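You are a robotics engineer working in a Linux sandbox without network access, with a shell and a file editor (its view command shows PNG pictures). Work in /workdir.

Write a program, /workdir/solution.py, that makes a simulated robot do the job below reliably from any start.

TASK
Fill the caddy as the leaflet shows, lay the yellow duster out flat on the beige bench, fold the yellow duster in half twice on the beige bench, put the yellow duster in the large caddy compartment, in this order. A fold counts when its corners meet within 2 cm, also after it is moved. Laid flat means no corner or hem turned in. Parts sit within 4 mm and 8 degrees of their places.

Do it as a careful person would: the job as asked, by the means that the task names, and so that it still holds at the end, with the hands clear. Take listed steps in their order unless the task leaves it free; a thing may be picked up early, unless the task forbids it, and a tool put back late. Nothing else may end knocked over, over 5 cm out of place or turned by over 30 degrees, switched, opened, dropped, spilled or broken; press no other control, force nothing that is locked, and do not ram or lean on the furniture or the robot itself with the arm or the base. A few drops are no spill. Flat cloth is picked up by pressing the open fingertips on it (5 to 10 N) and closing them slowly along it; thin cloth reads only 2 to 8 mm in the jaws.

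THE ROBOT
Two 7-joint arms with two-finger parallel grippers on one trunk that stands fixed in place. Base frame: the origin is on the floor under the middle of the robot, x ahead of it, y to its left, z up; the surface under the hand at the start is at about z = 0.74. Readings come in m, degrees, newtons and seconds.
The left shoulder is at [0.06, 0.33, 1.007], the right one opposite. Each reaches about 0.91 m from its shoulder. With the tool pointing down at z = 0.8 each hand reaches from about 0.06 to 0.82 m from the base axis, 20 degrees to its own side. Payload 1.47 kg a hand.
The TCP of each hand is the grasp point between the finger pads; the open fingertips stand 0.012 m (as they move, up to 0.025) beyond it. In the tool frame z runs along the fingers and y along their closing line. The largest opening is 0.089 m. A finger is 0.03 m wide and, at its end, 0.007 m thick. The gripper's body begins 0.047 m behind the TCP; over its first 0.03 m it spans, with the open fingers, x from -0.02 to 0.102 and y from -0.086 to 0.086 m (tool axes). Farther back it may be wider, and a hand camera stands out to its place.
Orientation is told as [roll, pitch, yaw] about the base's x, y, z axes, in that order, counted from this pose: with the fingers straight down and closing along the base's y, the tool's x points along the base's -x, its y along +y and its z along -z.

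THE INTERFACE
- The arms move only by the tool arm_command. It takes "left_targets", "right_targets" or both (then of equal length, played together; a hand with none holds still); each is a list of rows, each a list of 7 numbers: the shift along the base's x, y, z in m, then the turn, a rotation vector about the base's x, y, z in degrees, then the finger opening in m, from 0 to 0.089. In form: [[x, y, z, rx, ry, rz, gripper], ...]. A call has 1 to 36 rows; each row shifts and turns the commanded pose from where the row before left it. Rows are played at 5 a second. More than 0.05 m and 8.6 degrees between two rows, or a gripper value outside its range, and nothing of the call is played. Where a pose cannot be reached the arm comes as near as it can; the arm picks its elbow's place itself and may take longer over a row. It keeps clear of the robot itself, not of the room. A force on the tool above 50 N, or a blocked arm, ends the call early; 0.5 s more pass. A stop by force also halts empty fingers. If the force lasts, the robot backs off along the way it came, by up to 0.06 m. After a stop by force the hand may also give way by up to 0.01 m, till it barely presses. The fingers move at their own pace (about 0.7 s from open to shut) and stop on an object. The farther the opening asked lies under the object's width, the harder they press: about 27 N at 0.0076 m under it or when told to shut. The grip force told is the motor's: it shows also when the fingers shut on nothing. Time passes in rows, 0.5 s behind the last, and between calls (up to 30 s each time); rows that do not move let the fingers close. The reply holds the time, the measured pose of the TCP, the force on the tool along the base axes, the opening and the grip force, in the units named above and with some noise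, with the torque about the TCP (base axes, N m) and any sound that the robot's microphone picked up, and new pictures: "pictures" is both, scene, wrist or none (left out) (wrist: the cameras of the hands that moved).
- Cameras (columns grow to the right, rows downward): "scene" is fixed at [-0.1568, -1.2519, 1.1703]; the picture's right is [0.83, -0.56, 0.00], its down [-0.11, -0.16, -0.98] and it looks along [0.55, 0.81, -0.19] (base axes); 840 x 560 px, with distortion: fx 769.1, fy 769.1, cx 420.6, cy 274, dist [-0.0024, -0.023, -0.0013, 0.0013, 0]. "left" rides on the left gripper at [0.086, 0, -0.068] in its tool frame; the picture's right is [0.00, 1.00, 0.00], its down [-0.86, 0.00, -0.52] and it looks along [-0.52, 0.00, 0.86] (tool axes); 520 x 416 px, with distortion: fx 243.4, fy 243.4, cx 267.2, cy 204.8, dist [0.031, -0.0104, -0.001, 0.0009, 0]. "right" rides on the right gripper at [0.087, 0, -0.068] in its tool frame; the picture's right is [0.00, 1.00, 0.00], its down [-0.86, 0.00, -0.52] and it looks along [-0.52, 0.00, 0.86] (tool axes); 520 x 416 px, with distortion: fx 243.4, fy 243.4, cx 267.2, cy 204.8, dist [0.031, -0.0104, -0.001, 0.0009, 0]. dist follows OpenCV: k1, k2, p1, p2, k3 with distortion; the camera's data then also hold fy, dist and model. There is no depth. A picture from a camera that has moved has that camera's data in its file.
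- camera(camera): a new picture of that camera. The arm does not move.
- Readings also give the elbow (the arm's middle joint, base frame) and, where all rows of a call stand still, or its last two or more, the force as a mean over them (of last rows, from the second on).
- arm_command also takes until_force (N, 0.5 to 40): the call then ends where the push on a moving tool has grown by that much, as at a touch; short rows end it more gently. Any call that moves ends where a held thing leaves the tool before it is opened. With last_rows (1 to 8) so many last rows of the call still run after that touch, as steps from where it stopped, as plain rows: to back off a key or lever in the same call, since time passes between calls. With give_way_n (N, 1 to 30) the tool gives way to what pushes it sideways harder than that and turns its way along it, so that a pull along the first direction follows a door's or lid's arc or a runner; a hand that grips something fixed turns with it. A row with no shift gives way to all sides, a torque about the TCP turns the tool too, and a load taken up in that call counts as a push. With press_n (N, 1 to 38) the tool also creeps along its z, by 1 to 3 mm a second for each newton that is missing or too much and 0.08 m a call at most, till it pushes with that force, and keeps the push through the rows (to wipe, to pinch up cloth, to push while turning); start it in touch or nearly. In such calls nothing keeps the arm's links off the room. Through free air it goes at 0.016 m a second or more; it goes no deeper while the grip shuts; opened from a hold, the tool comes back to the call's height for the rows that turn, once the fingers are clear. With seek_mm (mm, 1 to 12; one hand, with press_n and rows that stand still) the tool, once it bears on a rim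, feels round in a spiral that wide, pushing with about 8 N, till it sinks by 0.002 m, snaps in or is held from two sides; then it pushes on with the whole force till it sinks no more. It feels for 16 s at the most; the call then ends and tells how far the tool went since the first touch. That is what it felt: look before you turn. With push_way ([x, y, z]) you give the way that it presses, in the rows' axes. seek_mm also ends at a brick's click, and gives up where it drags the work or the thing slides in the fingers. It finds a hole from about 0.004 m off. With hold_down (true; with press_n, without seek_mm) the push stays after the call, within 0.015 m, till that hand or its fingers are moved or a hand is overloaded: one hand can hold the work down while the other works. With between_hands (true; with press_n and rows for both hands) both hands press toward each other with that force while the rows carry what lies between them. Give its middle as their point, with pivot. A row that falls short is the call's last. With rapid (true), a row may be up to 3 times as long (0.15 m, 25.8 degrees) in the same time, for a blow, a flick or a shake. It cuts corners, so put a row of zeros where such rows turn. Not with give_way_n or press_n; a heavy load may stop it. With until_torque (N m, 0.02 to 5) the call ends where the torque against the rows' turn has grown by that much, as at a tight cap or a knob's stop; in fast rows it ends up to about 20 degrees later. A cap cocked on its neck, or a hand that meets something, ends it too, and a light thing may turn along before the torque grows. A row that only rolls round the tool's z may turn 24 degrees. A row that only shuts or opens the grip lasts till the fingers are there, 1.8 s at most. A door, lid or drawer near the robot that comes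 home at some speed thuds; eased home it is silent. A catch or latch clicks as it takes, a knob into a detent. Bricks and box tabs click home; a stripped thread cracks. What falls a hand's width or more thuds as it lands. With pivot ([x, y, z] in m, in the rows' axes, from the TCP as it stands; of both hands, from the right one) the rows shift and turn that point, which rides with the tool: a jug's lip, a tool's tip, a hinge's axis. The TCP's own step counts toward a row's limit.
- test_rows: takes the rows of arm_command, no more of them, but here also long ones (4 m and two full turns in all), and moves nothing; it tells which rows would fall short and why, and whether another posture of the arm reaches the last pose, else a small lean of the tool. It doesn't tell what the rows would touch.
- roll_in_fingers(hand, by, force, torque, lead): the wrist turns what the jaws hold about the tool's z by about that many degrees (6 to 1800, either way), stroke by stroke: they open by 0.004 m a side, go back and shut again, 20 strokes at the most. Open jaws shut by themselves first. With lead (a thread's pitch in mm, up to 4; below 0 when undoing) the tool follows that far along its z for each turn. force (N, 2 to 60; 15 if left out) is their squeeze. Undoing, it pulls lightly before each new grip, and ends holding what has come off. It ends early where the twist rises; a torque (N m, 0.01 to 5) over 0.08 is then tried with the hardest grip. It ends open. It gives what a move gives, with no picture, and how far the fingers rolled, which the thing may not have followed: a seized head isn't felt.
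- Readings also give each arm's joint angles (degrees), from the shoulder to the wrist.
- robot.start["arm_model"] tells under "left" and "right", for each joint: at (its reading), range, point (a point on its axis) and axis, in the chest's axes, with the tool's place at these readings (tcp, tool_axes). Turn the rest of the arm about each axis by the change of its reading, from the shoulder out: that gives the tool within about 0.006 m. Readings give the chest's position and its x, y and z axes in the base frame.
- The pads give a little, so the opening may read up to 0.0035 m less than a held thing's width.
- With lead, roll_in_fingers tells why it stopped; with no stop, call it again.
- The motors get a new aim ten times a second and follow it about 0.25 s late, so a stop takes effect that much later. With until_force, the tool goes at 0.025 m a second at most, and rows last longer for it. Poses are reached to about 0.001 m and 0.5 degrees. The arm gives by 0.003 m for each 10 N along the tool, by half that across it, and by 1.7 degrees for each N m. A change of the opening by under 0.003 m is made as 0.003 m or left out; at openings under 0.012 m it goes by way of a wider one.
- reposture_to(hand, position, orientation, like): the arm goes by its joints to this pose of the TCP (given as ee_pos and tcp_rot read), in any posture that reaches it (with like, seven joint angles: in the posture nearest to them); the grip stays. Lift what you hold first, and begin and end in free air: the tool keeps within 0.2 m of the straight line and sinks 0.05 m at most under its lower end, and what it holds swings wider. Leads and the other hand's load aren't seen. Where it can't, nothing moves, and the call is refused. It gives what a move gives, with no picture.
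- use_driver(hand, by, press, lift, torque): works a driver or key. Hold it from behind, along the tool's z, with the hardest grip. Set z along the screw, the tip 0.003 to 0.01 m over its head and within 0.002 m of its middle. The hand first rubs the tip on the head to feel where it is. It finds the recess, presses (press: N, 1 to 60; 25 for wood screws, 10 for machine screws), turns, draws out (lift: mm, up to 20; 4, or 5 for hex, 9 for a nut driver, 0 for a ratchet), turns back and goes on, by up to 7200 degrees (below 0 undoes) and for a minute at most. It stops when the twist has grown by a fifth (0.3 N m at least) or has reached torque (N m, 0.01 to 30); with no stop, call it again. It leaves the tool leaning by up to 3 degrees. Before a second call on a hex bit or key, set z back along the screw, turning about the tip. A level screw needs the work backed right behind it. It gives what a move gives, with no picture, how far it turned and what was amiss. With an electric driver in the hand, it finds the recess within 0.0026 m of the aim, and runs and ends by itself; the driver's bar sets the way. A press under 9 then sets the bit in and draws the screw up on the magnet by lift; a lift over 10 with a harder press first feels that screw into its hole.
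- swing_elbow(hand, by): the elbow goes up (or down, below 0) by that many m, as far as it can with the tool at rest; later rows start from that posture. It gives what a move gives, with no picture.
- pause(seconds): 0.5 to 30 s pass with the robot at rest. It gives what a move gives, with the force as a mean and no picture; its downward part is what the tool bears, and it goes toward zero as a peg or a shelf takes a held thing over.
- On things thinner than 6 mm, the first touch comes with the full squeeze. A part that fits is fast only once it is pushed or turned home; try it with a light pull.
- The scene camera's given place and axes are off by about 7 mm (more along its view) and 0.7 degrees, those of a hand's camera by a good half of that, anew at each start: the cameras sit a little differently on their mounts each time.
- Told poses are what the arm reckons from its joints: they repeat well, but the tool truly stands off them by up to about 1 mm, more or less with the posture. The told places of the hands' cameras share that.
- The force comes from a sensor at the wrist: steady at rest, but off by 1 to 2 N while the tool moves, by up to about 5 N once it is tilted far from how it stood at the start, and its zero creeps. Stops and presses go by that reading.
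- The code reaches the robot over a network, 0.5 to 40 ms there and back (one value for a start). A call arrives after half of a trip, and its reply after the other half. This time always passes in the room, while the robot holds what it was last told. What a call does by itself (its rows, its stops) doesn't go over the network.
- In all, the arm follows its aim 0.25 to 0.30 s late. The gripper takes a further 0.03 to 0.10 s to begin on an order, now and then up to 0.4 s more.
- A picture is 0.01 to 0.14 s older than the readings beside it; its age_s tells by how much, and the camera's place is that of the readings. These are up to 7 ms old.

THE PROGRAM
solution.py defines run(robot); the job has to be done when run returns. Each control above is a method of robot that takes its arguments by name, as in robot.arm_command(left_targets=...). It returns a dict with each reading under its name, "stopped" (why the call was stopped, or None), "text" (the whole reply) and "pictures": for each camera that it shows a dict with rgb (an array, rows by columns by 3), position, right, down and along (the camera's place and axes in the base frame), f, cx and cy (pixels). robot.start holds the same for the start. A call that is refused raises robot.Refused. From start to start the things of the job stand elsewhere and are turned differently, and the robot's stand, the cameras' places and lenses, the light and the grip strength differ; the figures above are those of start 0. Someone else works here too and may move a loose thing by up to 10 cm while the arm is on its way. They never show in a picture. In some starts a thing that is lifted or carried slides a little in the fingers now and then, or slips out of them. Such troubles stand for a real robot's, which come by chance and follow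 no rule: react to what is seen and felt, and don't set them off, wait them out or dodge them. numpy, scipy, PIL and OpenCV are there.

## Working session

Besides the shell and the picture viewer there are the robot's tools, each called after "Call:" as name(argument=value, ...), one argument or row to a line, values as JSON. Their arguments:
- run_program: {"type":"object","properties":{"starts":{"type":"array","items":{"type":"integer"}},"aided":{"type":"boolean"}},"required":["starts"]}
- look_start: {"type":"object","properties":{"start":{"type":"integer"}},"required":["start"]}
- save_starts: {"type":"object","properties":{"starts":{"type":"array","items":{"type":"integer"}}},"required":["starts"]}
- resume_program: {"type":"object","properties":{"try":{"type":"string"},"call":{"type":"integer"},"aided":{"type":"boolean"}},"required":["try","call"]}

Start 0 reads:
clock: 0.0
left_ee_pos: [0.4623, 0.2208, 1.0252]
left_tcp_rot: [0.0, 0.0, 0.1]
left_wrist_force: [0.0, 0.0, 0.0]
left_torque: [0.0, 0.0, 0.0]
left_grip_width: 0.0887
left_grip_force: 0.0
left_joint angles: [75.1, -20.7, -52.0, 119.3, -16.8, 74.4, -150.4]
left_elbow: [0.0809, 0.4111, 1.2929]
right_ee_pos: [0.4431, -0.1327, 1.0632]
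right_tcp_rot: [0.0, 0.1, 0.0]
right_wrist_force: [0.0, 0.0, 0.0]
right_torque: [0.0, 0.0, 0.0]
right_grip_width: 0.0887
right_grip_force: 0.1
right_joint angles: [56.3, -10.6, -26.3, 111.2, -4.7, 78.4, -148.6]
right_elbow: [0.075, -0.349, 1.3039]
chest position: [0.0, 0.0001, 1.0072]
chest axes: [[1.0, 0.0, 0.0], [0.0, 1.0, 0.0], [0.0, 0.0, 1.0]]
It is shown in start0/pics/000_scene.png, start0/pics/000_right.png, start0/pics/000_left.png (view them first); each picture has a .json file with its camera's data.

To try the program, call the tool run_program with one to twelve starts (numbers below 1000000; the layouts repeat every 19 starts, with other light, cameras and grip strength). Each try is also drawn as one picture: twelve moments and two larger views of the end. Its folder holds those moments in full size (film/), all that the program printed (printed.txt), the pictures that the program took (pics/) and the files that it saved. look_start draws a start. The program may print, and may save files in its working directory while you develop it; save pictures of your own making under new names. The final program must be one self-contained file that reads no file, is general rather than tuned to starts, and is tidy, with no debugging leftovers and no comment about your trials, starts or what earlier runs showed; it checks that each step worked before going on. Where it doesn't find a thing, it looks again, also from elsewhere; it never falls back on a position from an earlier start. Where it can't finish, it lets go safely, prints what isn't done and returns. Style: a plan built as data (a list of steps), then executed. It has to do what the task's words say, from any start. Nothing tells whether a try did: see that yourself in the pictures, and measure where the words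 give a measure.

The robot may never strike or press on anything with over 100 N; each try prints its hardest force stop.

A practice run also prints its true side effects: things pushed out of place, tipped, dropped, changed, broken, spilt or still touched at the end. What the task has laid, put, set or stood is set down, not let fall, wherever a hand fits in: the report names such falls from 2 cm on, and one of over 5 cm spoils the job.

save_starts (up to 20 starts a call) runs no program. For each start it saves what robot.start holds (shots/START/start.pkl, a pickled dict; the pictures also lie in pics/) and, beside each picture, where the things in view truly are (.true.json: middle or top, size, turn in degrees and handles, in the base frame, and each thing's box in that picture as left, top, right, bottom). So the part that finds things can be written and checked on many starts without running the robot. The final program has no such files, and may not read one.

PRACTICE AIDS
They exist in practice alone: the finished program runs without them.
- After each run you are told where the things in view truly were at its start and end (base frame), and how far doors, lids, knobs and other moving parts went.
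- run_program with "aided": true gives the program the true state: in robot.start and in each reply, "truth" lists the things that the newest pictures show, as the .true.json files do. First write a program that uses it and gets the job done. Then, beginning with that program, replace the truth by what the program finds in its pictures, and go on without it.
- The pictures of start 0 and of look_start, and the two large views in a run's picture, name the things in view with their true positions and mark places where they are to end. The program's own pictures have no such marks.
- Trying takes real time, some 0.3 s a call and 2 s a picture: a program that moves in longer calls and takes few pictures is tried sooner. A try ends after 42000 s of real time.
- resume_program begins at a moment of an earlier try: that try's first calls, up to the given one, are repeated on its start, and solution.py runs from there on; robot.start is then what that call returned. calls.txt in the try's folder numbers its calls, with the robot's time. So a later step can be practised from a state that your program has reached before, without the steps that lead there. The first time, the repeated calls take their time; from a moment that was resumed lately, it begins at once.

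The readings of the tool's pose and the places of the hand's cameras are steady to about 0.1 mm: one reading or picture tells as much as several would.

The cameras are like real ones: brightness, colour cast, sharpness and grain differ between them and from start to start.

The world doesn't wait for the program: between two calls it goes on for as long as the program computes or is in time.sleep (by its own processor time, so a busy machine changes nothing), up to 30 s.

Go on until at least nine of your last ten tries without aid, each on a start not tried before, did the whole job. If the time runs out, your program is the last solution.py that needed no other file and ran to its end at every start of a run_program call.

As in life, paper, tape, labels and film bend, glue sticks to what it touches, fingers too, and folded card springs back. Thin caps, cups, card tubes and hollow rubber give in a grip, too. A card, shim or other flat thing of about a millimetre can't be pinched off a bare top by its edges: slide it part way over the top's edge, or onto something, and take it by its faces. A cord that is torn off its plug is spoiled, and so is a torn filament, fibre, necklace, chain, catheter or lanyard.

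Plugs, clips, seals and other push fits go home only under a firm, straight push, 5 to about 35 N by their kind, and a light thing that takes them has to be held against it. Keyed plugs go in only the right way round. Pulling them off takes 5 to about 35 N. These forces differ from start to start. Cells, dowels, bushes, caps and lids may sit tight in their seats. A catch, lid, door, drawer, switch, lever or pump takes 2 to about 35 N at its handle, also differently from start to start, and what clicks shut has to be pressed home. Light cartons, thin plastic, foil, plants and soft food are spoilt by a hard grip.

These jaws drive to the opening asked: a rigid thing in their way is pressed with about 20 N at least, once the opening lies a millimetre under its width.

```bash
cd /workdir; ls -laR . | head -50; cat start0/pics/*.json; nproc; free -g; python3 -c "import cv2, scipy, numpy; print(cv2.__version__, scipy.__version__, numpy.__version__)"; python3 --version
```

```text
.:
total 16
drwxr-xr-x  4 agent agent 4096 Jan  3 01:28 .
drwxr-xr-x 22 root  root  4096 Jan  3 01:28 ..
drwxr-xr-x  2 agent agent 4096 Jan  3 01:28 pics
drwxr-xr-x  3 agent agent 4096 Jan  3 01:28 start0

./pics:
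total 8
drwxr-xr-x 2 agent agent 4096 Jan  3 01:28 .
drwxr-xr-x 4 agent agent 4096 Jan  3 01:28 ..

./start0:
total 12
drwxr-xr-x 3 agent agent 4096 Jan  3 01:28 .
drwxr-xr-x 4 agent agent 4096 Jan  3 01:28 ..
drwxr-xr-x 2 agent agent 4096 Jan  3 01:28 pics

./start0/pics:
total 1132
drwxr-xr-x 2 agent agent   4096 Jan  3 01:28 .
drwxr-xr-x 3 agent agent   4096 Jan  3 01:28 ..
-rw-r--r-- 1 agent agent    269 Jan  1  1970 000_left.json
-rw-r--r-- 1 agent agent 289629 Jan  1  1970 000_left.png
-rw-r--r-- 1 agent agent    274 Jan  1  1970 000_right.json
-rw-r--r-- 1 agent agent 315349 Jan  1  1970 000_right.png
-rw-r--r-- 1 agent agent    279 Jan  1  1970 000_scene.json
-rw-r--r-- 1 agent agent 529247 Jan  1  1970 000_scene.png
{"position": [0.3758, 0.2195, 1.0916], "right": [-0.0015, 1.0, -0.0003], "down": [0.856, 0.0014, 0.517], "along": [0.517, 0.0005, -0.856], "f": 243.4, "cx": 267.2, "cy": 204.8, "fy": 243.4, "dist": [0.031, -0.0104, -0.001, 0.0009, 0], "model": "radial", "age_s": 0.044}{"position": [0.3554, -0.132, 1.1302], "right": [0.0005, 1.0, -0.0002], "down": [0.8567, -0.0004, 0.5158], "along": [0.5158, -0.0005, -0.8567], "f": 243.4, "cx": 267.2, "cy": 204.8, "fy": 243.4, "dist": [0.031, -0.0104, -0.001, 0.0009, 0], "model": "radial", "age_s": 0.048}{"position": [-0.1568, -1.2519, 1.1703], "right": [0.8273, -0.5617, 0.0], "down": [-0.1081, -0.1592, -0.9813], "along": [0.5512, 0.8119, -0.1924], "f": 769.1, "cx": 420.6, "cy": 274.0, "fy": 769.1, "dist": [-0.0024, -0.023, -0.0013, 0.0013, 0], "model": "radial", "age_s": 0.029}2
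               total        used        free      shared  buff/cache   available
Mem:               3           0           3           0           0           3
Swap:              0           0           0
4.12.0 1.16.1 2.3.5
Python 3.13.15
```

View /workdir/start0/pics/000_scene.png

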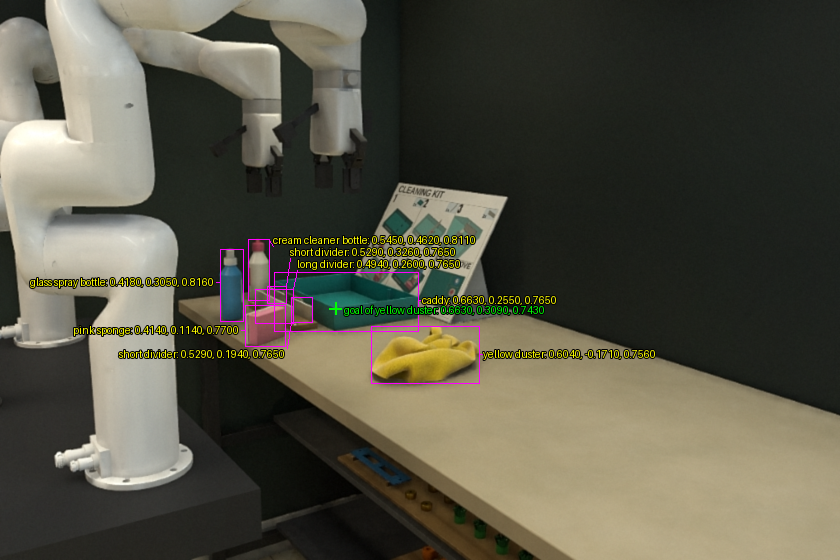

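View /workdir/start0/pics/000_right.png

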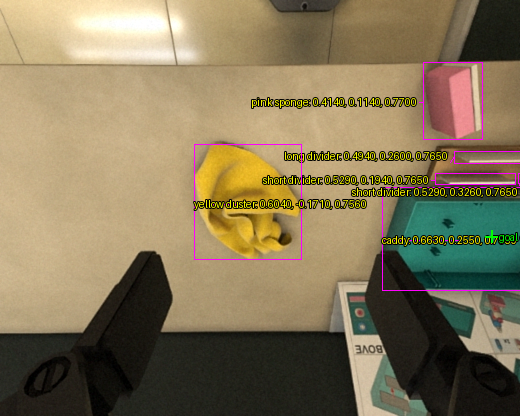

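View /workdir/start0/pics/000_left.png

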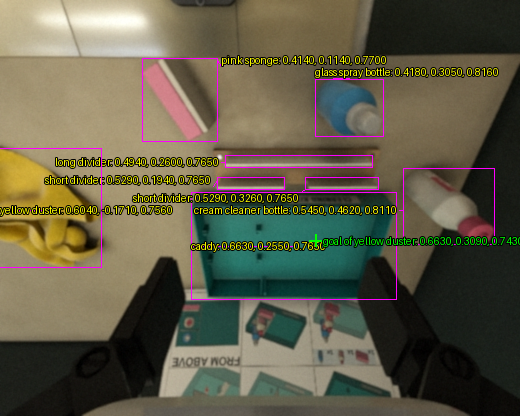

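Call:
save_starts(
  starts=[0,1,2,3,4,5,6,7,8,9,10,11,12,13,14,15,16,17,18],
)

```text
shots/0: start.pkl, pics/000_scene.true.json, pics/000_right.true.json, pics/000_left.true.json
shots/1: start.pkl, pics/000_scene.true.json, pics/000_right.true.json, pics/000_left.true.json
shots/2: start.pkl, pics/000_scene.true.json, pics/000_right.true.json, pics/000_left.true.json
shots/3: start.pkl, pics/000_scene.true.json, pics/000_right.true.json, pics/000_left.true.json
shots/4: start.pkl, pics/000_scene.true.json, pics/000_right.true.json, pics/000_left.true.json
shots/5: start.pkl, pics/000_scene.true.json, pics/000_right.true.json, pics/000_left.true.json
shots/6: start.pkl, pics/000_scene.true.json, pics/000_right.true.json, pics/000_left.true.json
shots/7: start.pkl, pics/000_scene.true.json, pics/000_right.true.json, pics/000_left.true.json
shots/8: start.pkl, pics/000_scene.true.json, pics/000_right.true.json, pics/000_left.true.json
shots/9: start.pkl, pics/000_scene.true.json, pics/000_right.true.json, pics/000_left.true.json
shots/10: start.pkl, pics/000_scene.true.json, pics/000_right.true.json, pics/000_left.true.json
shots/11: start.pkl, pics/000_scene.true.json, pics/000_right.true.json, pics/000_left.true.json
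shots/12: start.pkl, pics/000_scene.true.json, pics/000_right.true.json, pics/000_left.true.json
shots/13: start.pkl, pics/000_scene.true.json, pics/000_right.true.json, pics/000_left.true.json
shots/14: start.pkl, pics/000_scene.true.json, pics/000_right.true.json, pics/000_left.true.json
shots/15: start.pkl, pics/000_scene.true.json, pics/000_right.true.json, pics/000_left.true.json
shots/16: start.pkl, pics/000_scene.true.json, pics/000_right.true.json, pics/000_left.true.json
shots/17: start.pkl, pics/000_scene.true.json, pics/000_right.true.json, pics/000_left.true.json
shots/18: start.pkl, pics/000_scene.true.json, pics/000_right.true.json, pics/000_left.true.json
```

```bash
cd /workdir; ls shots/0 shots/0/pics; cat shots/0/pics/000_left.true.json; echo; cat shots/0/pics/000_scene.true.json; python3 -c "
import pickle
d=pickle.load(open('shots/0/start.pkl','rb'))
for k,v in d.items():
    if k=='pictures':
        for c,p in v.items(): print(c,{a:(b if a!='rgb' else b.shape) for a,b in p.items()})
    else: print(k, repr(v))
"
```

```text
shots/0:
pics
start.pkl

shots/0/pics:
000_left.json
000_left.png
000_left.true.json
000_right.json
000_right.png
000_right.true.json
000_scene.json
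000_scene.png
000_scene.true.json
{"time_s": 0.0, "things": [{"name": "caddy", "centre": [0.663, 0.255, 0.765], "size": [0.306, 0.206, 0.05], "yaw": -90.0, "tilt": 0, "foot_top_z": [0.74, 0.79], "box": [191, 192, 396, 299]}, {"name": "long divider", "centre": [0.494, 0.26, 0.765], "size": [0.199, 0.003, 0.044], "yaw": -90.0, "tilt": 0, "foot_top_z": [0.743, 0.787], "box": [225, 155, 372, 167]}, {"name": "short divider", "centre": [0.529, 0.326, 0.765], "size": [0.097, 0.003, 0.044], "yaw": -90.0, "tilt": 1, "foot_top_z": [0.743, 0.787], "box": [305, 177, 378, 189]}, {"name": "short divider", "centre": [0.529, 0.194, 0.765], "size": [0.097, 0.003, 0.044], "yaw": -90.0, "tilt": 1, "foot_top_z": [0.743, 0.787], "box": [217, 177, 284, 189]}, {"name": "glass spray bottle", "centre": [0.418, 0.305, 0.816], "size": [0.046, 0.046, 0.152], "yaw": 104.0, "tilt": 0, "foot_top_z": [0.74, 0.892], "box": [315, 79, 383, 136]}, {"name": "cream cleaner bottle", "centre": [0.545, 0.462, 0.811], "size": [0.05, 0.046, 0.142], "yaw": -123.0, "tilt": 0, "foot_top_z": [0.74, 0.882], "box": [403, 168, 494, 244]}, {"name": "pink sponge", "centre": [0.414, 0.114, 0.77], "size": [0.084, 0.03, 0.06], "yaw": 27.0, "tilt": 0, "foot_top_z": [0.74, 0.8], "box": [142, 58, 217, 141]}, {"name": "yellow duster", "centre": [0.604, -0.171, 0.756], "corners": [[0.476, -0.207, 0.752], [0.569, -0.261, 0.742], [0.719, -0.166, 0.741], [0.604, -0.07, 0.745]], "top_z": 0.788, "own_corners": [[0.657, -0.091, 0.742], [0.719, -0.166, 0.741], [0.494, -0.203, 0.741], [0.604, -0.07, 0.745]], "lies_open": 0.33, "box": [-1, 148, 101, 267]}, {"name": "beige bench", "top": [0.68, -0.43, 0.74], "size": [1.91, 0.6], "yaw": -90.0}, {"name": "large caddy compartment", "top": [0.663, 0.309, 0.743], "size": [0.19, 0.196], "yaw": -90.0}]}
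{"time_s": 0.0, "things": [{"name": "caddy", "centre": [0.663, 0.255, 0.765], "size": [0.306, 0.206, 0.05], "yaw": -90.0, "tilt": 0, "foot_top_z": [0.74, 0.79], "box": [274, 272, 418, 331]}, {"name": "long divider", "centre": [0.494, 0.26, 0.765], "size": [0.199, 0.003, 0.044], "yaw": -90.0, "tilt": 0, "foot_top_z": [0.743, 0.787], "box": [255, 289, 293, 323]}, {"name": "short divider", "centre": [0.529, 0.326, 0.765], "size": [0.097, 0.003, 0.044], "yaw": -90.0, "tilt": 1, "foot_top_z": [0.743, 0.787], "box": [267, 286, 286, 303]}, {"name": "short divider", "centre": [0.529, 0.194, 0.765], "size": [0.097, 0.003, 0.044], "yaw": -90.0, "tilt": 1, "foot_top_z": [0.743, 0.787], "box": [291, 297, 312, 322]}, {"name": "glass spray bottle", "centre": [0.418, 0.305, 0.816], "size": [0.046, 0.046, 0.152], "yaw": 104.0, "tilt": 0, "foot_top_z": [0.74, 0.892], "box": [220, 249, 243, 321]}, {"name": "cream cleaner bottle", "centre": [0.545, 0.462, 0.811], "size": [0.05, 0.046, 0.142], "yaw": -123.0, "tilt": 0, "foot_top_z": [0.74, 0.882], "box": [248, 239, 269, 300]}, {"name": "pink sponge", "centre": [0.414, 0.114, 0.77], "size": [0.084, 0.03, 0.06], "yaw": 27.0, "tilt": 0, "foot_top_z": [0.74, 0.8], "box": [245, 305, 285, 346]}, {"name": "yellow duster", "centre": [0.604, -0.171, 0.756], "corners": [[0.476, -0.207, 0.752], [0.569, -0.261, 0.742], [0.719, -0.166, 0.741], [0.604, -0.07, 0.745]], "top_z": 0.788, "own_corners": [[0.657, -0.091, 0.742], [0.719, -0.166, 0.741], [0.494, -0.203, 0.741], [0.604, -0.07, 0.745]], "lies_open": 0.33, "box": [371, 326, 479, 383]}, {"name": "beige bench", "top": [0.68, -0.43, 0.74], "size": [1.91, 0.6], "yaw": -90.0}, {"name": "large caddy compartment", "top": [0.663, 0.309, 0.743], "size": [0.19, 0.196], "yaw": -90.0}]}stopped None
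text 'clock: 0.0\nleft_ee_pos: [0.4623, 0.2208, 1.0252]\nleft_tcp_rot: [0.0, 0.0, 0.1]\nleft_wrist_force: [0.0, 0.0, 0.0]\nleft_torque: [0.0, 0.0, 0.0]\nleft_grip_width: 0.0887\nleft_grip_force: 0.0\nleft_joint angles: [75.1, -20.7, -52.0, 119.3, -16.8, 74.4, -150.4]\nleft_elbow: [0.0809, 0.4111, 1.2929]\nright_ee_pos: [0.4431, -0.1327, 1.0632]\nright_tcp_rot: [0.0, 0.1, 0.0]\nright_wrist_force: [0.0, 0.0, 0.0]\nright_torque: [0.0, 0.0, 0.0]\nright_grip_width: 0.0887\nright_grip_force: 0.1\nright_joint angles: [56.3, -10.6, -26.3, 111.2, -4.7, 78.4, -148.6]\nright_elbow: [0.075, -0.349, 1.3039]\nchest position: [0.0, 0.0001, 1.0072]\nchest axes: [[1.0, 0.0, 0.0], [0.0, 1.0, 0.0], [0.0, 0.0, 1.0]]'
clock 0.0
left_ee_pos [0.4623, 0.2208, 1.0252]
left_tcp_rot [0.0, 0.0, 0.1]
left_wrist_force [0.0, 0.0, 0.0]
left_torque [0.0, 0.0, 0.0]
left_grip_width 0.0887
left_grip_force 0.0
left_joint angles [75.1, -20.7, -52.0, 119.3, -16.8, 74.4, -150.4]
left_elbow [0.0809, 0.4111, 1.2929]
right_ee_pos [0.4431, -0.1327, 1.0632]
right_tcp_rot [0.0, 0.1, 0.0]
right_wrist_force [0.0, 0.0, 0.0]
right_torque [0.0, 0.0, 0.0]
right_grip_width 0.0887
right_grip_force 0.1
right_joint angles [56.3, -10.6, -26.3, 111.2, -4.7, 78.4, -148.6]
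right_elbow [0.075, -0.349, 1.3039]
chest position [0.0, 0.0001, 1.0072]
chest axes [[1.0, 0.0, 0.0], [0.0, 1.0, 0.0], [0.0, 0.0, 1.0]]
scene {'position': array([-0.1568, -1.2519,  1.1703]), 'right': array([ 0.8273, -0.5617,  0.    ]), 'down': array([-0.1081, -0.1592, -0.9813]), 'along': array([ 0.5512,  0.8119, -0.1924]), 'f': 769.1, 'cx': 420.6, 'cy': 274.0, 'fy': 769.1, 'dist': array([-0.0024, -0.023 , -0.0013,  0.0013,  0.    ]), 'model': 'radial', 'age_s': 0.029, 'rgb': (560, 840, 3)}
right {'position': array([ 0.3554, -0.132 ,  1.1302]), 'right': array([ 5.e-04,  1.e+00, -2.e-04]), 'down': array([ 8.567e-01, -4.000e-04,  5.158e-01]), 'along': array([ 5.158e-01, -5.000e-04, -8.567e-01]), 'f': 243.4, 'cx': 267.2, 'cy': 204.8, 'fy': 243.4, 'dist': array([ 0.031 , -0.0104, -0.001 ,  0.0009,  0.    ]), 'model': 'radial', 'age_s': 0.048, 'rgb': (416, 520, 3)}
left {'position': array([0.3758, 0.2195, 1.0916]), 'right': array([-1.5e-03,  1.0e+00, -3.0e-04]), 'down': array([0.856 , 0.0014, 0.517 ]), 'along': array([ 5.17e-01,  5.00e-04, -8.56e-01]), 'f': 243.4, 'cx': 267.2, 'cy': 204.8, 'fy': 243.4, 'dist': array([ 0.031 , -0.0104, -0.001 ,  0.0009,  0.    ]), 'model': 'radial', 'age_s': 0.044, 'rgb': (416, 520, 3)}
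arm_model {'left': {'at': [75.07, -20.67, -51.99, 119.32, -16.76, 74.44, -150.35], 'range': [[-175.0, 175.0], [-116.0, 118.0], [-175.0, 175.0], [-3.0, 181.0], [-175.0, 175.0], [-95.0, 178.0], [-175.0, 175.0]], 'point': [[0.06, 0.33, 0.0], [0.06, 0.33, 0.0], [0.0334, 0.4299, 0.2741], [0.0811, 0.4114, 0.2856], [0.3964, 0.2581, 0.265], [0.3964, 0.2581, 0.265], [0.4625, 0.2206, 0.168]], 'axis': [[0.0, 0.0, -1.0], [0.9663, 0.2576, 0.0], [0.0909, -0.3411, -0.9356], [0.4052, 0.8709, -0.2781], [-0.8377, 0.4755, 0.2687], [0.4935, 0.8697, -0.0005], [0.0005, 0.0002, 1.0]], 'slides': [False, False, False, False, False, False, False], 'tcp': [0.4624, 0.2206, 0.0182], 'tool_axes': [[-1.0, -0.0013, 0.0005], [-0.0013, 1.0, -0.0002], [-0.0005, -0.0002, -1.0]]}, 'right': {'at': [56.25, -10.56, -26.28, 111.2, -4.72, 78.42, -148.64], 'range': [[-175.0, 175.0], [-116.0, 118.0], [-175.0, 175.0], [-3.0, 181.0], [-175.0, 175.0], [-95.0, 178.0], [-175.0, 175.0]], 'point': [[0.06, -0.33, 0.0], [0.06, -0.33, 0.0], [0.0302, -0.3747, 0.288], [0.0752, -0.3491, 0.2967], [0.3784, -0.1721, 0.303], [0.3784, -0.1721, 0.303], [0.4432, -0.1326, 0.2059]], 'axis': [[0.0, 0.0, 1.0], [-0.8315, 0.5555, 0.0], [-0.1018, -0.1524, 0.9831], [-0.5037, 0.86, 0.0812], [0.8366, 0.5091, -0.2023], [-0.5197, 0.8543, 0.0006], [-0.0017, -0.0004, -1.0]], 'slides': [False, False, False, False, False, False, False], 'tcp': [0.4429, -0.1327, 0.0561], 'tool_axes': [[-1.0, 0.0007, 0.0017], [0.0007, 1.0, -0.0004], [-0.0017, -0.0004, -1.0]]}}
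```

```bash
cd /workdir; mkdir -p tools viz; cat > tools/montage.py <<'E'
import sys, cv2, numpy as np
def montage(files, cols, out, scale=1.0, labels=None):
    ims=[cv2.imread(f) if isinstance(f,str) else f for f in files]
    ims=[cv2.resize(i,None,fx=scale,fy=scale,interpolation=cv2.INTER_AREA if scale<1 else cv2.INTER_CUBIC) for i in ims]
    h=max(i.shape[0] for i in ims); w=max(i.shape[1] for i in ims)
    rows=(len(ims)+cols-1)//cols
    M=np.zeros((rows*h,cols*w,3),np.uint8)
    for k,i in enumerate(ims):
        r,c=divmod(k,cols); M[r*h:r*h+i.shape[0],c*w:c*w+i.shape[1]]=i
        l=labels[k] if labels else (files[k][-28:] if isinstance(files[k],str) else str(k))
        cv2.putText(M,l,(c*w+3,r*h+14),0,0.45,(0,0,0),3); cv2.putText(M,l,(c*w+3,r*h+14),0,0.45,(255,255,255),1)
    cv2.imwrite(out,M)
if __name__=='__main__':
    montage(sys.argv[4:],int(sys.argv[2]),sys.argv[1],float(sys.argv[3]))
E
python3 tools/montage.py viz/m1.png 4 0.55 $(for i in $(seq 0 18); do echo shots/$i/pics/000_scene.png; done)
python3 - <<'E'
import json,pickle
for s in range(19):
    d=pickle.load(open(f'shots/{s}/start.pkl','rb'))
    print('--',s,d['left_ee_pos'],d['right_ee_pos'],d['scene']['position'] if 'scene' in d else '')
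    T={}
    for c in ['scene','left','right']:
        for t in json.load(open(f'shots/{s}/pics/000_{c}.true.json'))['things']:
            T[t['name']+str(t.get('centre',t.get('top')))]=t
    for t in T.values():
        print('   ',t['name'],t.get('centre',t.get('top')),t.get('size'),t.get('yaw'),t.get('lies_open',''))
E
```

```text
-- 0 [0.4623, 0.2208, 1.0252] [0.4431, -0.1327, 1.0632] 
    caddy [0.663, 0.255, 0.765] [0.306, 0.206, 0.05] -90.0 
    long divider [0.494, 0.26, 0.765] [0.199, 0.003, 0.044] -90.0 
    short divider [0.529, 0.326, 0.765] [0.097, 0.003, 0.044] -90.0 
    short divider [0.529, 0.194, 0.765] [0.097, 0.003, 0.044] -90.0 
    glass spray bottle [0.418, 0.305, 0.816] [0.046, 0.046, 0.152] 104.0 
    cream cleaner bottle [0.545, 0.462, 0.811] [0.05, 0.046, 0.142] -123.0 
    pink sponge [0.414, 0.114, 0.77] [0.084, 0.03, 0.06] 27.0 
    yellow duster [0.604, -0.171, 0.756] None None 0.33
    beige bench [0.68, -0.43, 0.74] [1.91, 0.6] -90.0 
    large caddy compartment [0.663, 0.309, 0.743] [0.19, 0.196] -90.0 
-- 1 [0.4133, 0.4892, 0.9816] [0.3882, 0.0506, 1.0617] 
    caddy [0.52, 0.41, 0.765] [0.306, 0.206, 0.05] -90.0 
    long divider [0.344, 0.41, 0.765] [0.199, 0.003, 0.044] -90.0 
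    short divider [0.379, 0.476, 0.765] [0.097, 0.003, 0.044] -90.0 
    short divider [0.379, 0.344, 0.765] [0.097, 0.003, 0.044] -90.0 
    glass spray bottle [0.267, 0.348, 0.816] [0.046, 0.046, 0.152] -33.0 
    cream cleaner bottle [0.355, 0.6, 0.811] [0.05, 0.046, 0.142] -24.0 
    pink sponge [0.293, 0.475, 0.77] [0.084, 0.03, 0.06] -78.0 
    yellow duster [0.482, -0.068, 0.754] None None 0.4
    beige bench [0.53, -0.28, 0.74] [1.91, 0.6] -90.0 
    large caddy compartment [0.52, 0.464, 0.743] [0.19, 0.196] -90.0 
    leaflet [0.734, 0.41, 0.873] [0.42, 0.193, 0.265] -90.0 
-- 2 [0.4112, 0.4985, 1.0908] [0.4627, 0.0092, 1.0335] 
    caddy [0.67, 0.46, 0.765] [0.306, 0.206, 0.05] -90.0 
    long divider [0.494, 0.46, 0.765] [0.199, 0.003, 0.044] -90.0 
    short divider [0.529, 0.526, 0.765] [0.097, 0.003, 0.044] -90.0 
    short divider [0.529, 0.394, 0.765] [0.097, 0.003, 0.044] -90.0 
    glass spray bottle [0.426, 0.305, 0.816] [0.046, 0.046, 0.152] 151.0 
    cream cleaner bottle [0.434, 0.617, 0.811] [0.05, 0.046, 0.142] 155.0 
    pink sponge [0.424, 0.471, 0.77] [0.084, 0.03, 0.06] -117.0 
    yellow duster [0.633, 0.038, 0.753] None None 0.39
    beige bench [0.68, -0.23, 0.74] [1.91, 0.6] -90.0 
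    large caddy compartment [0.67, 0.514, 0.743] [0.19, 0.196] -90.0 
-- 3 [0.4379, 0.4881, 1.0912] [0.3895, 0.0435, 1.0648] 
    caddy [0.561, 0.49, 0.765] [0.306, 0.206, 0.05] -89.0 
    long divider [0.394, 0.46, 0.765] [0.199, 0.003, 0.044] -90.0 
    short divider [0.429, 0.526, 0.765] [0.097, 0.003, 0.044] -90.0 
    short divider [0.429, 0.394, 0.765] [0.097, 0.003, 0.044] -90.0 
    glass spray bottle [0.333, 0.311, 0.816] [0.046, 0.046, 0.152] -95.0 
    cream cleaner bottle [0.339, 0.668, 0.811] [0.05, 0.046, 0.142] 144.0 
    pink sponge [0.331, 0.466, 0.77] [0.084, 0.03, 0.06] -115.0 
    yellow duster [0.487, 0.067, 0.755] None None 0.37
    beige bench [0.58, -0.23, 0.74] [1.91, 0.6] -90.0 
    large caddy compartment [0.56, 0.544, 0.743] [0.19, 0.196] -89.0 
    leaflet [0.789, 0.489, 0.873] [0.42, 0.193, 0.265] -88.0 
-- 4 [0.4903, 0.4412, 1.0034] [0.4596, -0.0549, 0.9892] 
    caddy [0.615, 0.353, 0.765] [0.306, 0.206, 0.05] -89.0 
    long divider [0.444, 0.36, 0.765] [0.199, 0.003, 0.044] -90.0 
    short divider [0.479, 0.426, 0.765] [0.097, 0.003, 0.044] -90.0 
    short divider [0.479, 0.294, 0.765] [0.097, 0.003, 0.044] -90.0 
    glass spray bottle [0.37, 0.515, 0.816] [0.046, 0.046, 0.152] 87.0 
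    cream cleaner bottle [0.391, 0.382, 0.811] [0.05, 0.046, 0.142] -74.0 
    pink sponge [0.375, 0.137, 0.77] [0.084, 0.03, 0.06] 70.0 
    yellow duster [0.549, -0.035, 0.756] None None 0.34
    beige bench [0.63, -0.33, 0.74] [1.91, 0.6] -90.0 
    large caddy compartment [0.614, 0.407, 0.743] [0.19, 0.196] -89.0 
    leaflet [0.834, 0.36, 0.873] [0.42, 0.193, 0.265] -90.0 
-- 5 [0.4548, 0.4514, 1.0456] [0.4546, -0.0871, 0.9835] 
    caddy [0.708, 0.44, 0.765] [0.306, 0.206, 0.05] -89.0 
    long divider [0.544, 0.41, 0.765] [0.199, 0.003, 0.044] -90.0 
    short divider [0.579, 0.476, 0.765] [0.097, 0.003, 0.044] -90.0 
    short divider [0.579, 0.344, 0.765] [0.097, 0.003, 0.044] -90.0 
    glass spray bottle [0.477, 0.217, 0.816] [0.046, 0.046, 0.152] 55.0 
    cream cleaner bottle [0.463, 0.535, 0.811] [0.05, 0.046, 0.142] -171.0 
    pink sponge [0.485, 0.324, 0.77] [0.084, 0.03, 0.06] -73.0 
    yellow duster [0.657, -0.018, 0.756] None None 0.4
    beige bench [0.73, -0.28, 0.74] [1.91, 0.6] -90.0 
    large caddy compartment [0.708, 0.494, 0.743] [0.19, 0.196] -89.0 
-- 6 [0.4423, 0.345, 1.0761] [0.4576, -0.0692, 1.0024] 
    caddy [0.516, 0.277, 0.765] [0.306, 0.206, 0.05] -91.0 
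    long divider [0.344, 0.31, 0.765] [0.199, 0.003, 0.044] -90.0 
    short divider [0.379, 0.376, 0.765] [0.097, 0.003, 0.044] -90.0 
    short divider [0.379, 0.244, 0.765] [0.097, 0.003, 0.044] -90.0 
    glass spray bottle [0.266, 0.065, 0.816] [0.046, 0.046, 0.152] 151.0 
    cream cleaner bottle [0.266, 0.286, 0.811] [0.05, 0.046, 0.142] 172.0 
    pink sponge [0.302, 0.515, 0.77] [0.084, 0.03, 0.06] 37.0 
    yellow duster [0.484, -0.109, 0.755] None None 0.41
    beige bench [0.53, -0.38, 0.74] [1.91, 0.6] -90.0 
    large caddy compartment [0.516, 0.331, 0.743] [0.19, 0.196] -91.0 
    leaflet [0.734, 0.31, 0.873] [0.42, 0.193, 0.265] -90.0 
-- 7 [0.4714, 0.4633, 1.0799] [0.551, -0.0916, 1.0017] 
    caddy [0.65, 0.412, 0.765] [0.306, 0.206, 0.05] -89.0 
    long divider [0.494, 0.36, 0.765] [0.199, 0.003, 0.044] -90.0 
    short divider [0.529, 0.426, 0.765] [0.097, 0.003, 0.044] -90.0 
    short divider [0.529, 0.294, 0.765] [0.097, 0.003, 0.044] -90.0 
    glass spray bottle [0.388, 0.132, 0.816] [0.046, 0.046, 0.152] 117.0 
    cream cleaner bottle [0.429, 0.312, 0.811] [0.05, 0.046, 0.142] -50.0 
    pink sponge [0.425, 0.469, 0.77] [0.084, 0.03, 0.06] -73.0 
    yellow duster [0.572, -0.124, 0.754] None None 0.42
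    beige bench [0.68, -0.33, 0.74] [1.91, 0.6] -90.0 
    large caddy compartment [0.649, 0.466, 0.743] [0.19, 0.196] -89.0 
-- 8 [0.4581, 0.4299, 1.0094] [0.4625, -0.0185, 0.9928] 
    caddy [0.72, 0.41, 0.765] [0.306, 0.206, 0.05] -90.0 
    long divider [0.544, 0.41, 0.765] [0.199, 0.003, 0.044] -90.0 
    short divider [0.579, 0.476, 0.765] [0.097, 0.003, 0.044] -90.0 
    short divider [0.579, 0.344, 0.765] [0.097, 0.003, 0.044] -90.0 
    glass spray bottle [0.494, 0.25, 0.816] [0.046, 0.046, 0.152] 73.0 
    cream cleaner bottle [0.464, 0.323, 0.811] [0.05, 0.046, 0.142] 174.0 
    pink sponge [0.468, 0.408, 0.77] [0.084, 0.03, 0.06] -100.0 
    yellow duster [0.698, 0.001, 0.756] None None 0.32
    beige bench [0.73, -0.28, 0.74] [1.91, 0.6] -90.0 
    large caddy compartment [0.72, 0.464, 0.743] [0.19, 0.196] -90.0 
-- 9 [0.4438, 0.3775, 0.9905] [0.3892, -0.045, 1.0639] 
    caddy [0.562, 0.346, 0.765] [0.306, 0.206, 0.05] -89.0 
    long divider [0.394, 0.36, 0.765] [0.199, 0.003, 0.044] -90.0 
    short divider [0.429, 0.426, 0.765] [0.097, 0.003, 0.044] -90.0 
    short divider [0.429, 0.294, 0.765] [0.097, 0.003, 0.044] -90.0 
    glass spray bottle [0.318, 0.144, 0.816] [0.046, 0.046, 0.152] 154.0 
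    cream cleaner bottle [0.401, 0.561, 0.811] [0.05, 0.046, 0.142] 145.0 
    pink sponge [0.344, 0.295, 0.77] [0.084, 0.03, 0.06] -81.0 
    yellow duster [0.504, -0.068, 0.756] None None 0.36
    beige bench [0.58, -0.33, 0.74] [1.91, 0.6] -90.0 
    large caddy compartment [0.561, 0.4, 0.743] [0.19, 0.196] -89.0 
    leaflet [0.784, 0.344, 0.873] [0.42, 0.193, 0.265] -91.0 
-- 10 [0.4353, 0.3146, 1.0411] [0.463, 0.0001, 1.034] 
    caddy [0.712, 0.426, 0.765] [0.306, 0.206, 0.05] -92.0 
    long divider [0.544, 0.41, 0.765] [0.199, 0.003, 0.044] -90.0 
    short divider [0.579, 0.476, 0.765] [0.097, 0.003, 0.044] -90.0 
    short divider [0.579, 0.344, 0.765] [0.097, 0.003, 0.044] -90.0 
    glass spray bottle [0.473, 0.32, 0.816] [0.046, 0.046, 0.152] 35.0 
    cream cleaner bottle [0.522, 0.608, 0.811] [0.05, 0.046, 0.142] 111.0 
    pink sponge [0.476, 0.415, 0.77] [0.084, 0.03, 0.06] -88.0 
    yellow duster [0.682, -0.03, 0.755] None None 0.4
    beige bench [0.73, -0.28, 0.74] [1.91, 0.6] -90.0 
    large caddy compartment [0.714, 0.48, 0.743] [0.19, 0.196] -92.0 
-- 11 [0.4705, 0.4443, 1.0906] [0.4621, 0.0121, 1.0459] 
    caddy [0.62, 0.41, 0.765] [0.306, 0.206, 0.05] -90.0 
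    long divider [0.444, 0.41, 0.765] [0.199, 0.003, 0.044] -90.0 
    short divider [0.479, 0.476, 0.765] [0.097, 0.003, 0.044] -90.0 
    short divider [0.479, 0.344, 0.765] [0.097, 0.003, 0.044] -90.0 
    glass spray bottle [0.387, 0.31, 0.816] [0.046, 0.046, 0.152] -43.0 
    cream cleaner bottle [0.448, 0.591, 0.811] [0.05, 0.046, 0.142] 69.0 
    pink sponge [0.396, 0.421, 0.77] [0.084, 0.03, 0.06] -100.0 
    yellow duster [0.525, -0.057, 0.757] None None 0.37
    beige bench [0.63, -0.28, 0.74] [1.91, 0.6] -90.0 
    large caddy compartment [0.62, 0.464, 0.743] [0.19, 0.196] -90.0 
    leaflet [0.834, 0.41, 0.873] [0.42, 0.193, 0.265] -90.0 
-- 12 [0.3817, 0.2617, 1.0835] [0.4547, -0.0876, 0.996] 
    caddy [0.67, 0.36, 0.765] [0.306, 0.206, 0.05] -90.0 
    long divider [0.494, 0.36, 0.765] [0.199, 0.003, 0.044] -90.0 
    short divider [0.529, 0.426, 0.765] [0.097, 0.003, 0.044] -90.0 
    short divider [0.529, 0.294, 0.765] [0.097, 0.003, 0.044] -90.0 
    glass spray bottle [0.592, 0.572, 0.816] [0.046, 0.046, 0.152] -27.0 
    cream cleaner bottle [0.42, 0.539, 0.811] [0.05, 0.046, 0.142] -168.0 
    pink sponge [0.424, 0.184, 0.77] [0.084, 0.03, 0.06] -71.0 
    yellow duster [0.63, -0.079, 0.755] None None 0.39
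    beige bench [0.68, -0.33, 0.74] [1.91, 0.6] -90.0 
    large caddy compartment [0.67, 0.414, 0.743] [0.19, 0.196] -90.0 
-- 13 [0.4318, 0.4739, 1.0321] [0.462, 0.0293, 1.0523] 
    caddy [0.57, 0.46, 0.765] [0.306, 0.206, 0.05] -90.0 
    long divider [0.394, 0.46, 0.765] [0.199, 0.003, 0.044] -90.0 
    short divider [0.429, 0.526, 0.765] [0.097, 0.003, 0.044] -90.0 
    short divider [0.429, 0.394, 0.765] [0.097, 0.003, 0.044] -90.0 
    glass spray bottle [0.332, 0.344, 0.816] [0.046, 0.046, 0.152] 164.0 
    cream cleaner bottle [0.338, 0.617, 0.811] [0.05, 0.046, 0.142] -140.0 
    pink sponge [0.333, 0.425, 0.77] [0.084, 0.03, 0.06] 161.0 
    yellow duster [0.463, 0.045, 0.755] None None 0.39
    beige bench [0.58, -0.23, 0.74] [1.91, 0.6] -90.0 
    large caddy compartment [0.57, 0.514, 0.743] [0.19, 0.196] -90.0 
    leaflet [0.79, 0.447, 0.873] [0.42, 0.193, 0.265] -90.0 
-- 14 [0.4396, 0.4701, 1.0444] [0.4614, 0.0397, 1.0136] 
    caddy [0.52, 0.46, 0.765] [0.306, 0.206, 0.05] -90.0 
    long divider [0.344, 0.46, 0.765] [0.199, 0.003, 0.044] -90.0 
    short divider [0.379, 0.526, 0.765] [0.097, 0.003, 0.044] -90.0 
    short divider [0.379, 0.394, 0.765] [0.097, 0.003, 0.044] -90.0 
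    glass spray bottle [0.273, 0.223, 0.816] [0.046, 0.046, 0.152] -165.0 
    cream cleaner bottle [0.338, 0.665, 0.811] [0.05, 0.046, 0.142] -159.0 
    pink sponge [0.282, 0.423, 0.77] [0.084, 0.03, 0.06] 104.0 
    yellow duster [0.482, 0.011, 0.755] None None 0.44
    beige bench [0.53, -0.23, 0.74] [1.91, 0.6] -90.0 
    large caddy compartment [0.52, 0.514, 0.743] [0.19, 0.196] -90.0 
    leaflet [0.734, 0.46, 0.873] [0.42, 0.193, 0.265] -90.0 
-- 15 [0.4059, 0.4407, 1.0783] [0.4623, 0.0237, 1.0562] 
    caddy [0.62, 0.41, 0.765] [0.306, 0.206, 0.05] -90.0 
    long divider [0.444, 0.41, 0.765] [0.199, 0.003, 0.044] -90.0 
    short divider [0.479, 0.476, 0.765] [0.097, 0.003, 0.044] -90.0 
    short divider [0.479, 0.344, 0.765] [0.097, 0.003, 0.044] -90.0 
    glass spray bottle [0.393, 0.277, 0.816] [0.046, 0.046, 0.152] 11.0 
    cream cleaner bottle [0.452, 0.6, 0.811] [0.05, 0.046, 0.142] 1.0 
    pink sponge [0.375, 0.453, 0.77] [0.084, 0.03, 0.06] 114.0 
    yellow duster [0.498, -0.036, 0.755] None None 0.38
    beige bench [0.63, -0.28, 0.74] [1.91, 0.6] -90.0 
    large caddy compartment [0.62, 0.464, 0.743] [0.19, 0.196] -90.0 
-- 16 [0.4108, 0.491, 1.0838] [0.4599, 0.0527, 1.0418] 
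    caddy [0.52, 0.51, 0.765] [0.306, 0.206, 0.05] -90.0 
    long divider [0.344, 0.51, 0.765] [0.199, 0.003, 0.044] -90.0 
    short divider [0.379, 0.576, 0.765] [0.097, 0.003, 0.044] -90.0 
    short divider [0.379, 0.444, 0.765] [0.097, 0.003, 0.044] -90.0 
    glass spray bottle [0.271, 0.252, 0.816] [0.046, 0.046, 0.152] 86.0 
    cream cleaner bottle [0.278, 0.668, 0.811] [0.05, 0.046, 0.142] -139.0 
    pink sponge [0.374, 0.703, 0.77] [0.084, 0.03, 0.06] 97.0 
    yellow duster [0.469, 0.072, 0.756] None None 0.38
    beige bench [0.53, -0.18, 0.74] [1.91, 0.6] -90.0 
    large caddy compartment [0.52, 0.564, 0.743] [0.19, 0.196] -90.0 
    leaflet [0.734, 0.51, 0.873] [0.42, 0.193, 0.265] -90.0 
-- 17 [0.4442, 0.4636, 1.0025] [0.4624, 0.0104, 1.086] 
    caddy [0.513, 0.381, 0.765] [0.306, 0.206, 0.05] -91.0 
    long divider [0.344, 0.36, 0.765] [0.199, 0.003, 0.044] -90.0 
    short divider [0.379, 0.426, 0.765] [0.097, 0.003, 0.044] -90.0 
    short divider [0.379, 0.294, 0.765] [0.097, 0.003, 0.044] -90.0 
    glass spray bottle [0.29, 0.2, 0.816] [0.046, 0.046, 0.152] 93.0 
    cream cleaner bottle [0.282, 0.455, 0.811] [0.05, 0.046, 0.142] 11.0 
    pink sponge [0.294, 0.306, 0.77] [0.084, 0.03, 0.06] -90.0 
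    yellow duster [0.421, -0.046, 0.754] None None 0.41
    beige bench [0.53, -0.33, 0.74] [1.91, 0.6] -90.0 
    large caddy compartment [0.514, 0.435, 0.743] [0.19, 0.196] -91.0 
    leaflet [0.736, 0.365, 0.873] [0.42, 0.193, 0.265] -90.0 
-- 18 [0.4568, 0.4495, 1.0281] [0.462, -0.028, 1.0356] 
    caddy [0.66, 0.4, 0.765] [0.306, 0.206, 0.05] -88.0 
    long divider [0.494, 0.36, 0.765] [0.199, 0.003, 0.044] -90.0 
    short divider [0.529, 0.426, 0.765] [0.097, 0.003, 0.044] -90.0 
    short divider [0.529, 0.294, 0.765] [0.097, 0.003, 0.044] -90.0 
    glass spray bottle [0.42, 0.34, 0.816] [0.046, 0.046, 0.152] -147.0 
    cream cleaner bottle [0.502, 0.583, 0.811] [0.05, 0.046, 0.142] 12.0 
    pink sponge [0.426, 0.461, 0.77] [0.084, 0.03, 0.06] 109.0 
    yellow duster [0.647, -0.094, 0.753] None None 0.37
    beige bench [0.68, -0.33, 0.74] [1.91, 0.6] -90.0 
    large caddy compartment [0.658, 0.454, 0.743] [0.19, 0.196] -88.0 
```

View /workdir/viz/m1.png

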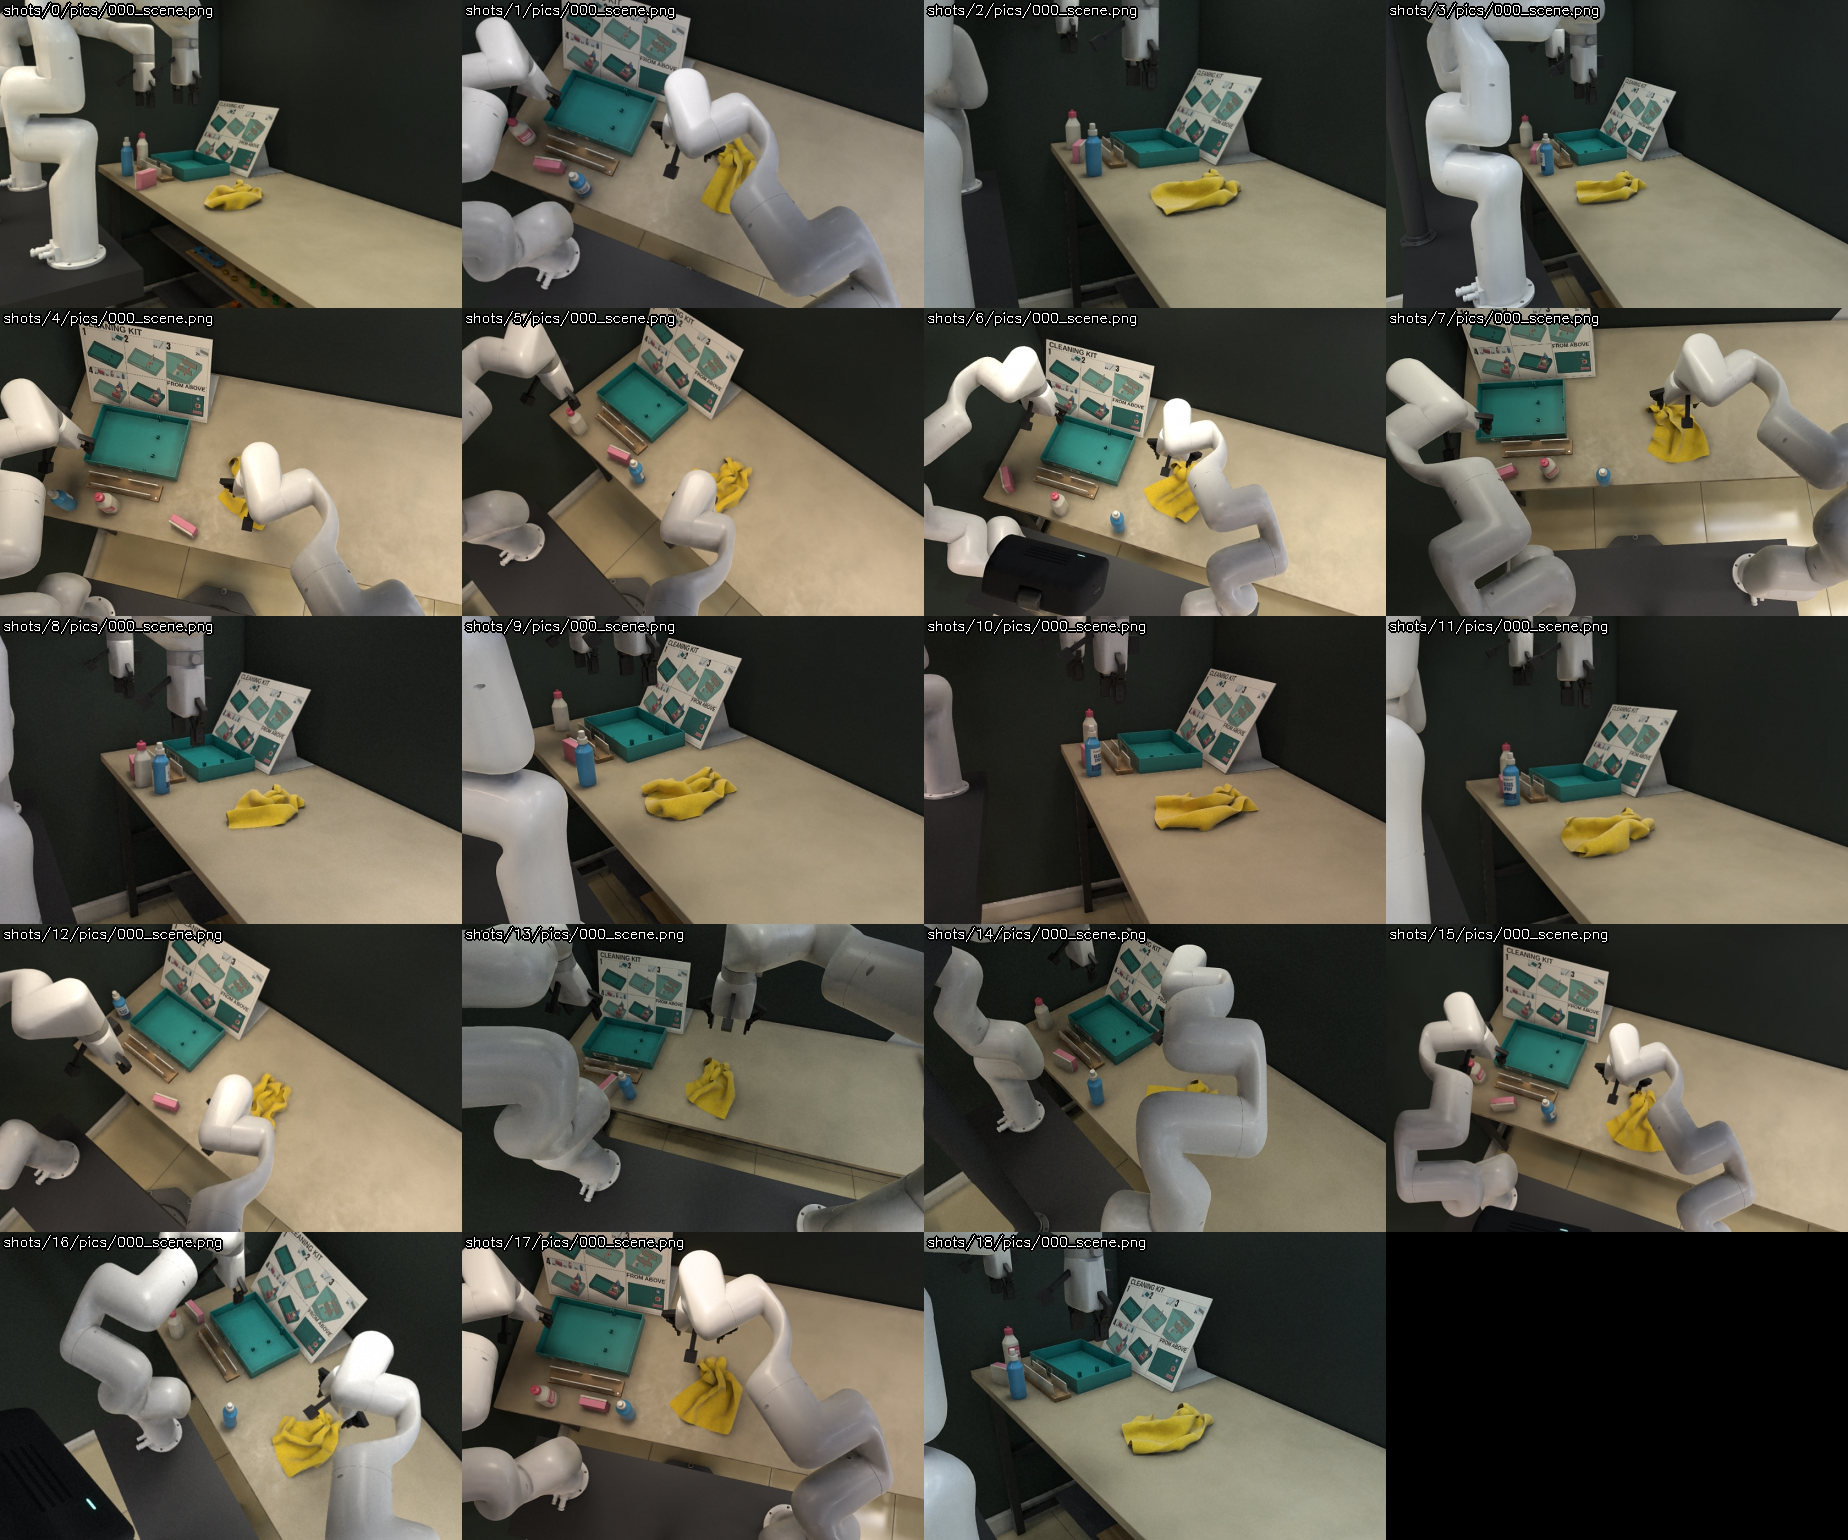

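```bash
cd /workdir; python3 tools/montage.py viz/m2.png 5 0.75 $(for i in $(seq 0 18); do echo shots/$i/pics/000_left.png; done); python3 tools/montage.py viz/m3.png 5 0.75 $(for i in $(seq 0 18); do echo shots/$i/pics/000_right.png; done)
```

```text
(no output)
```

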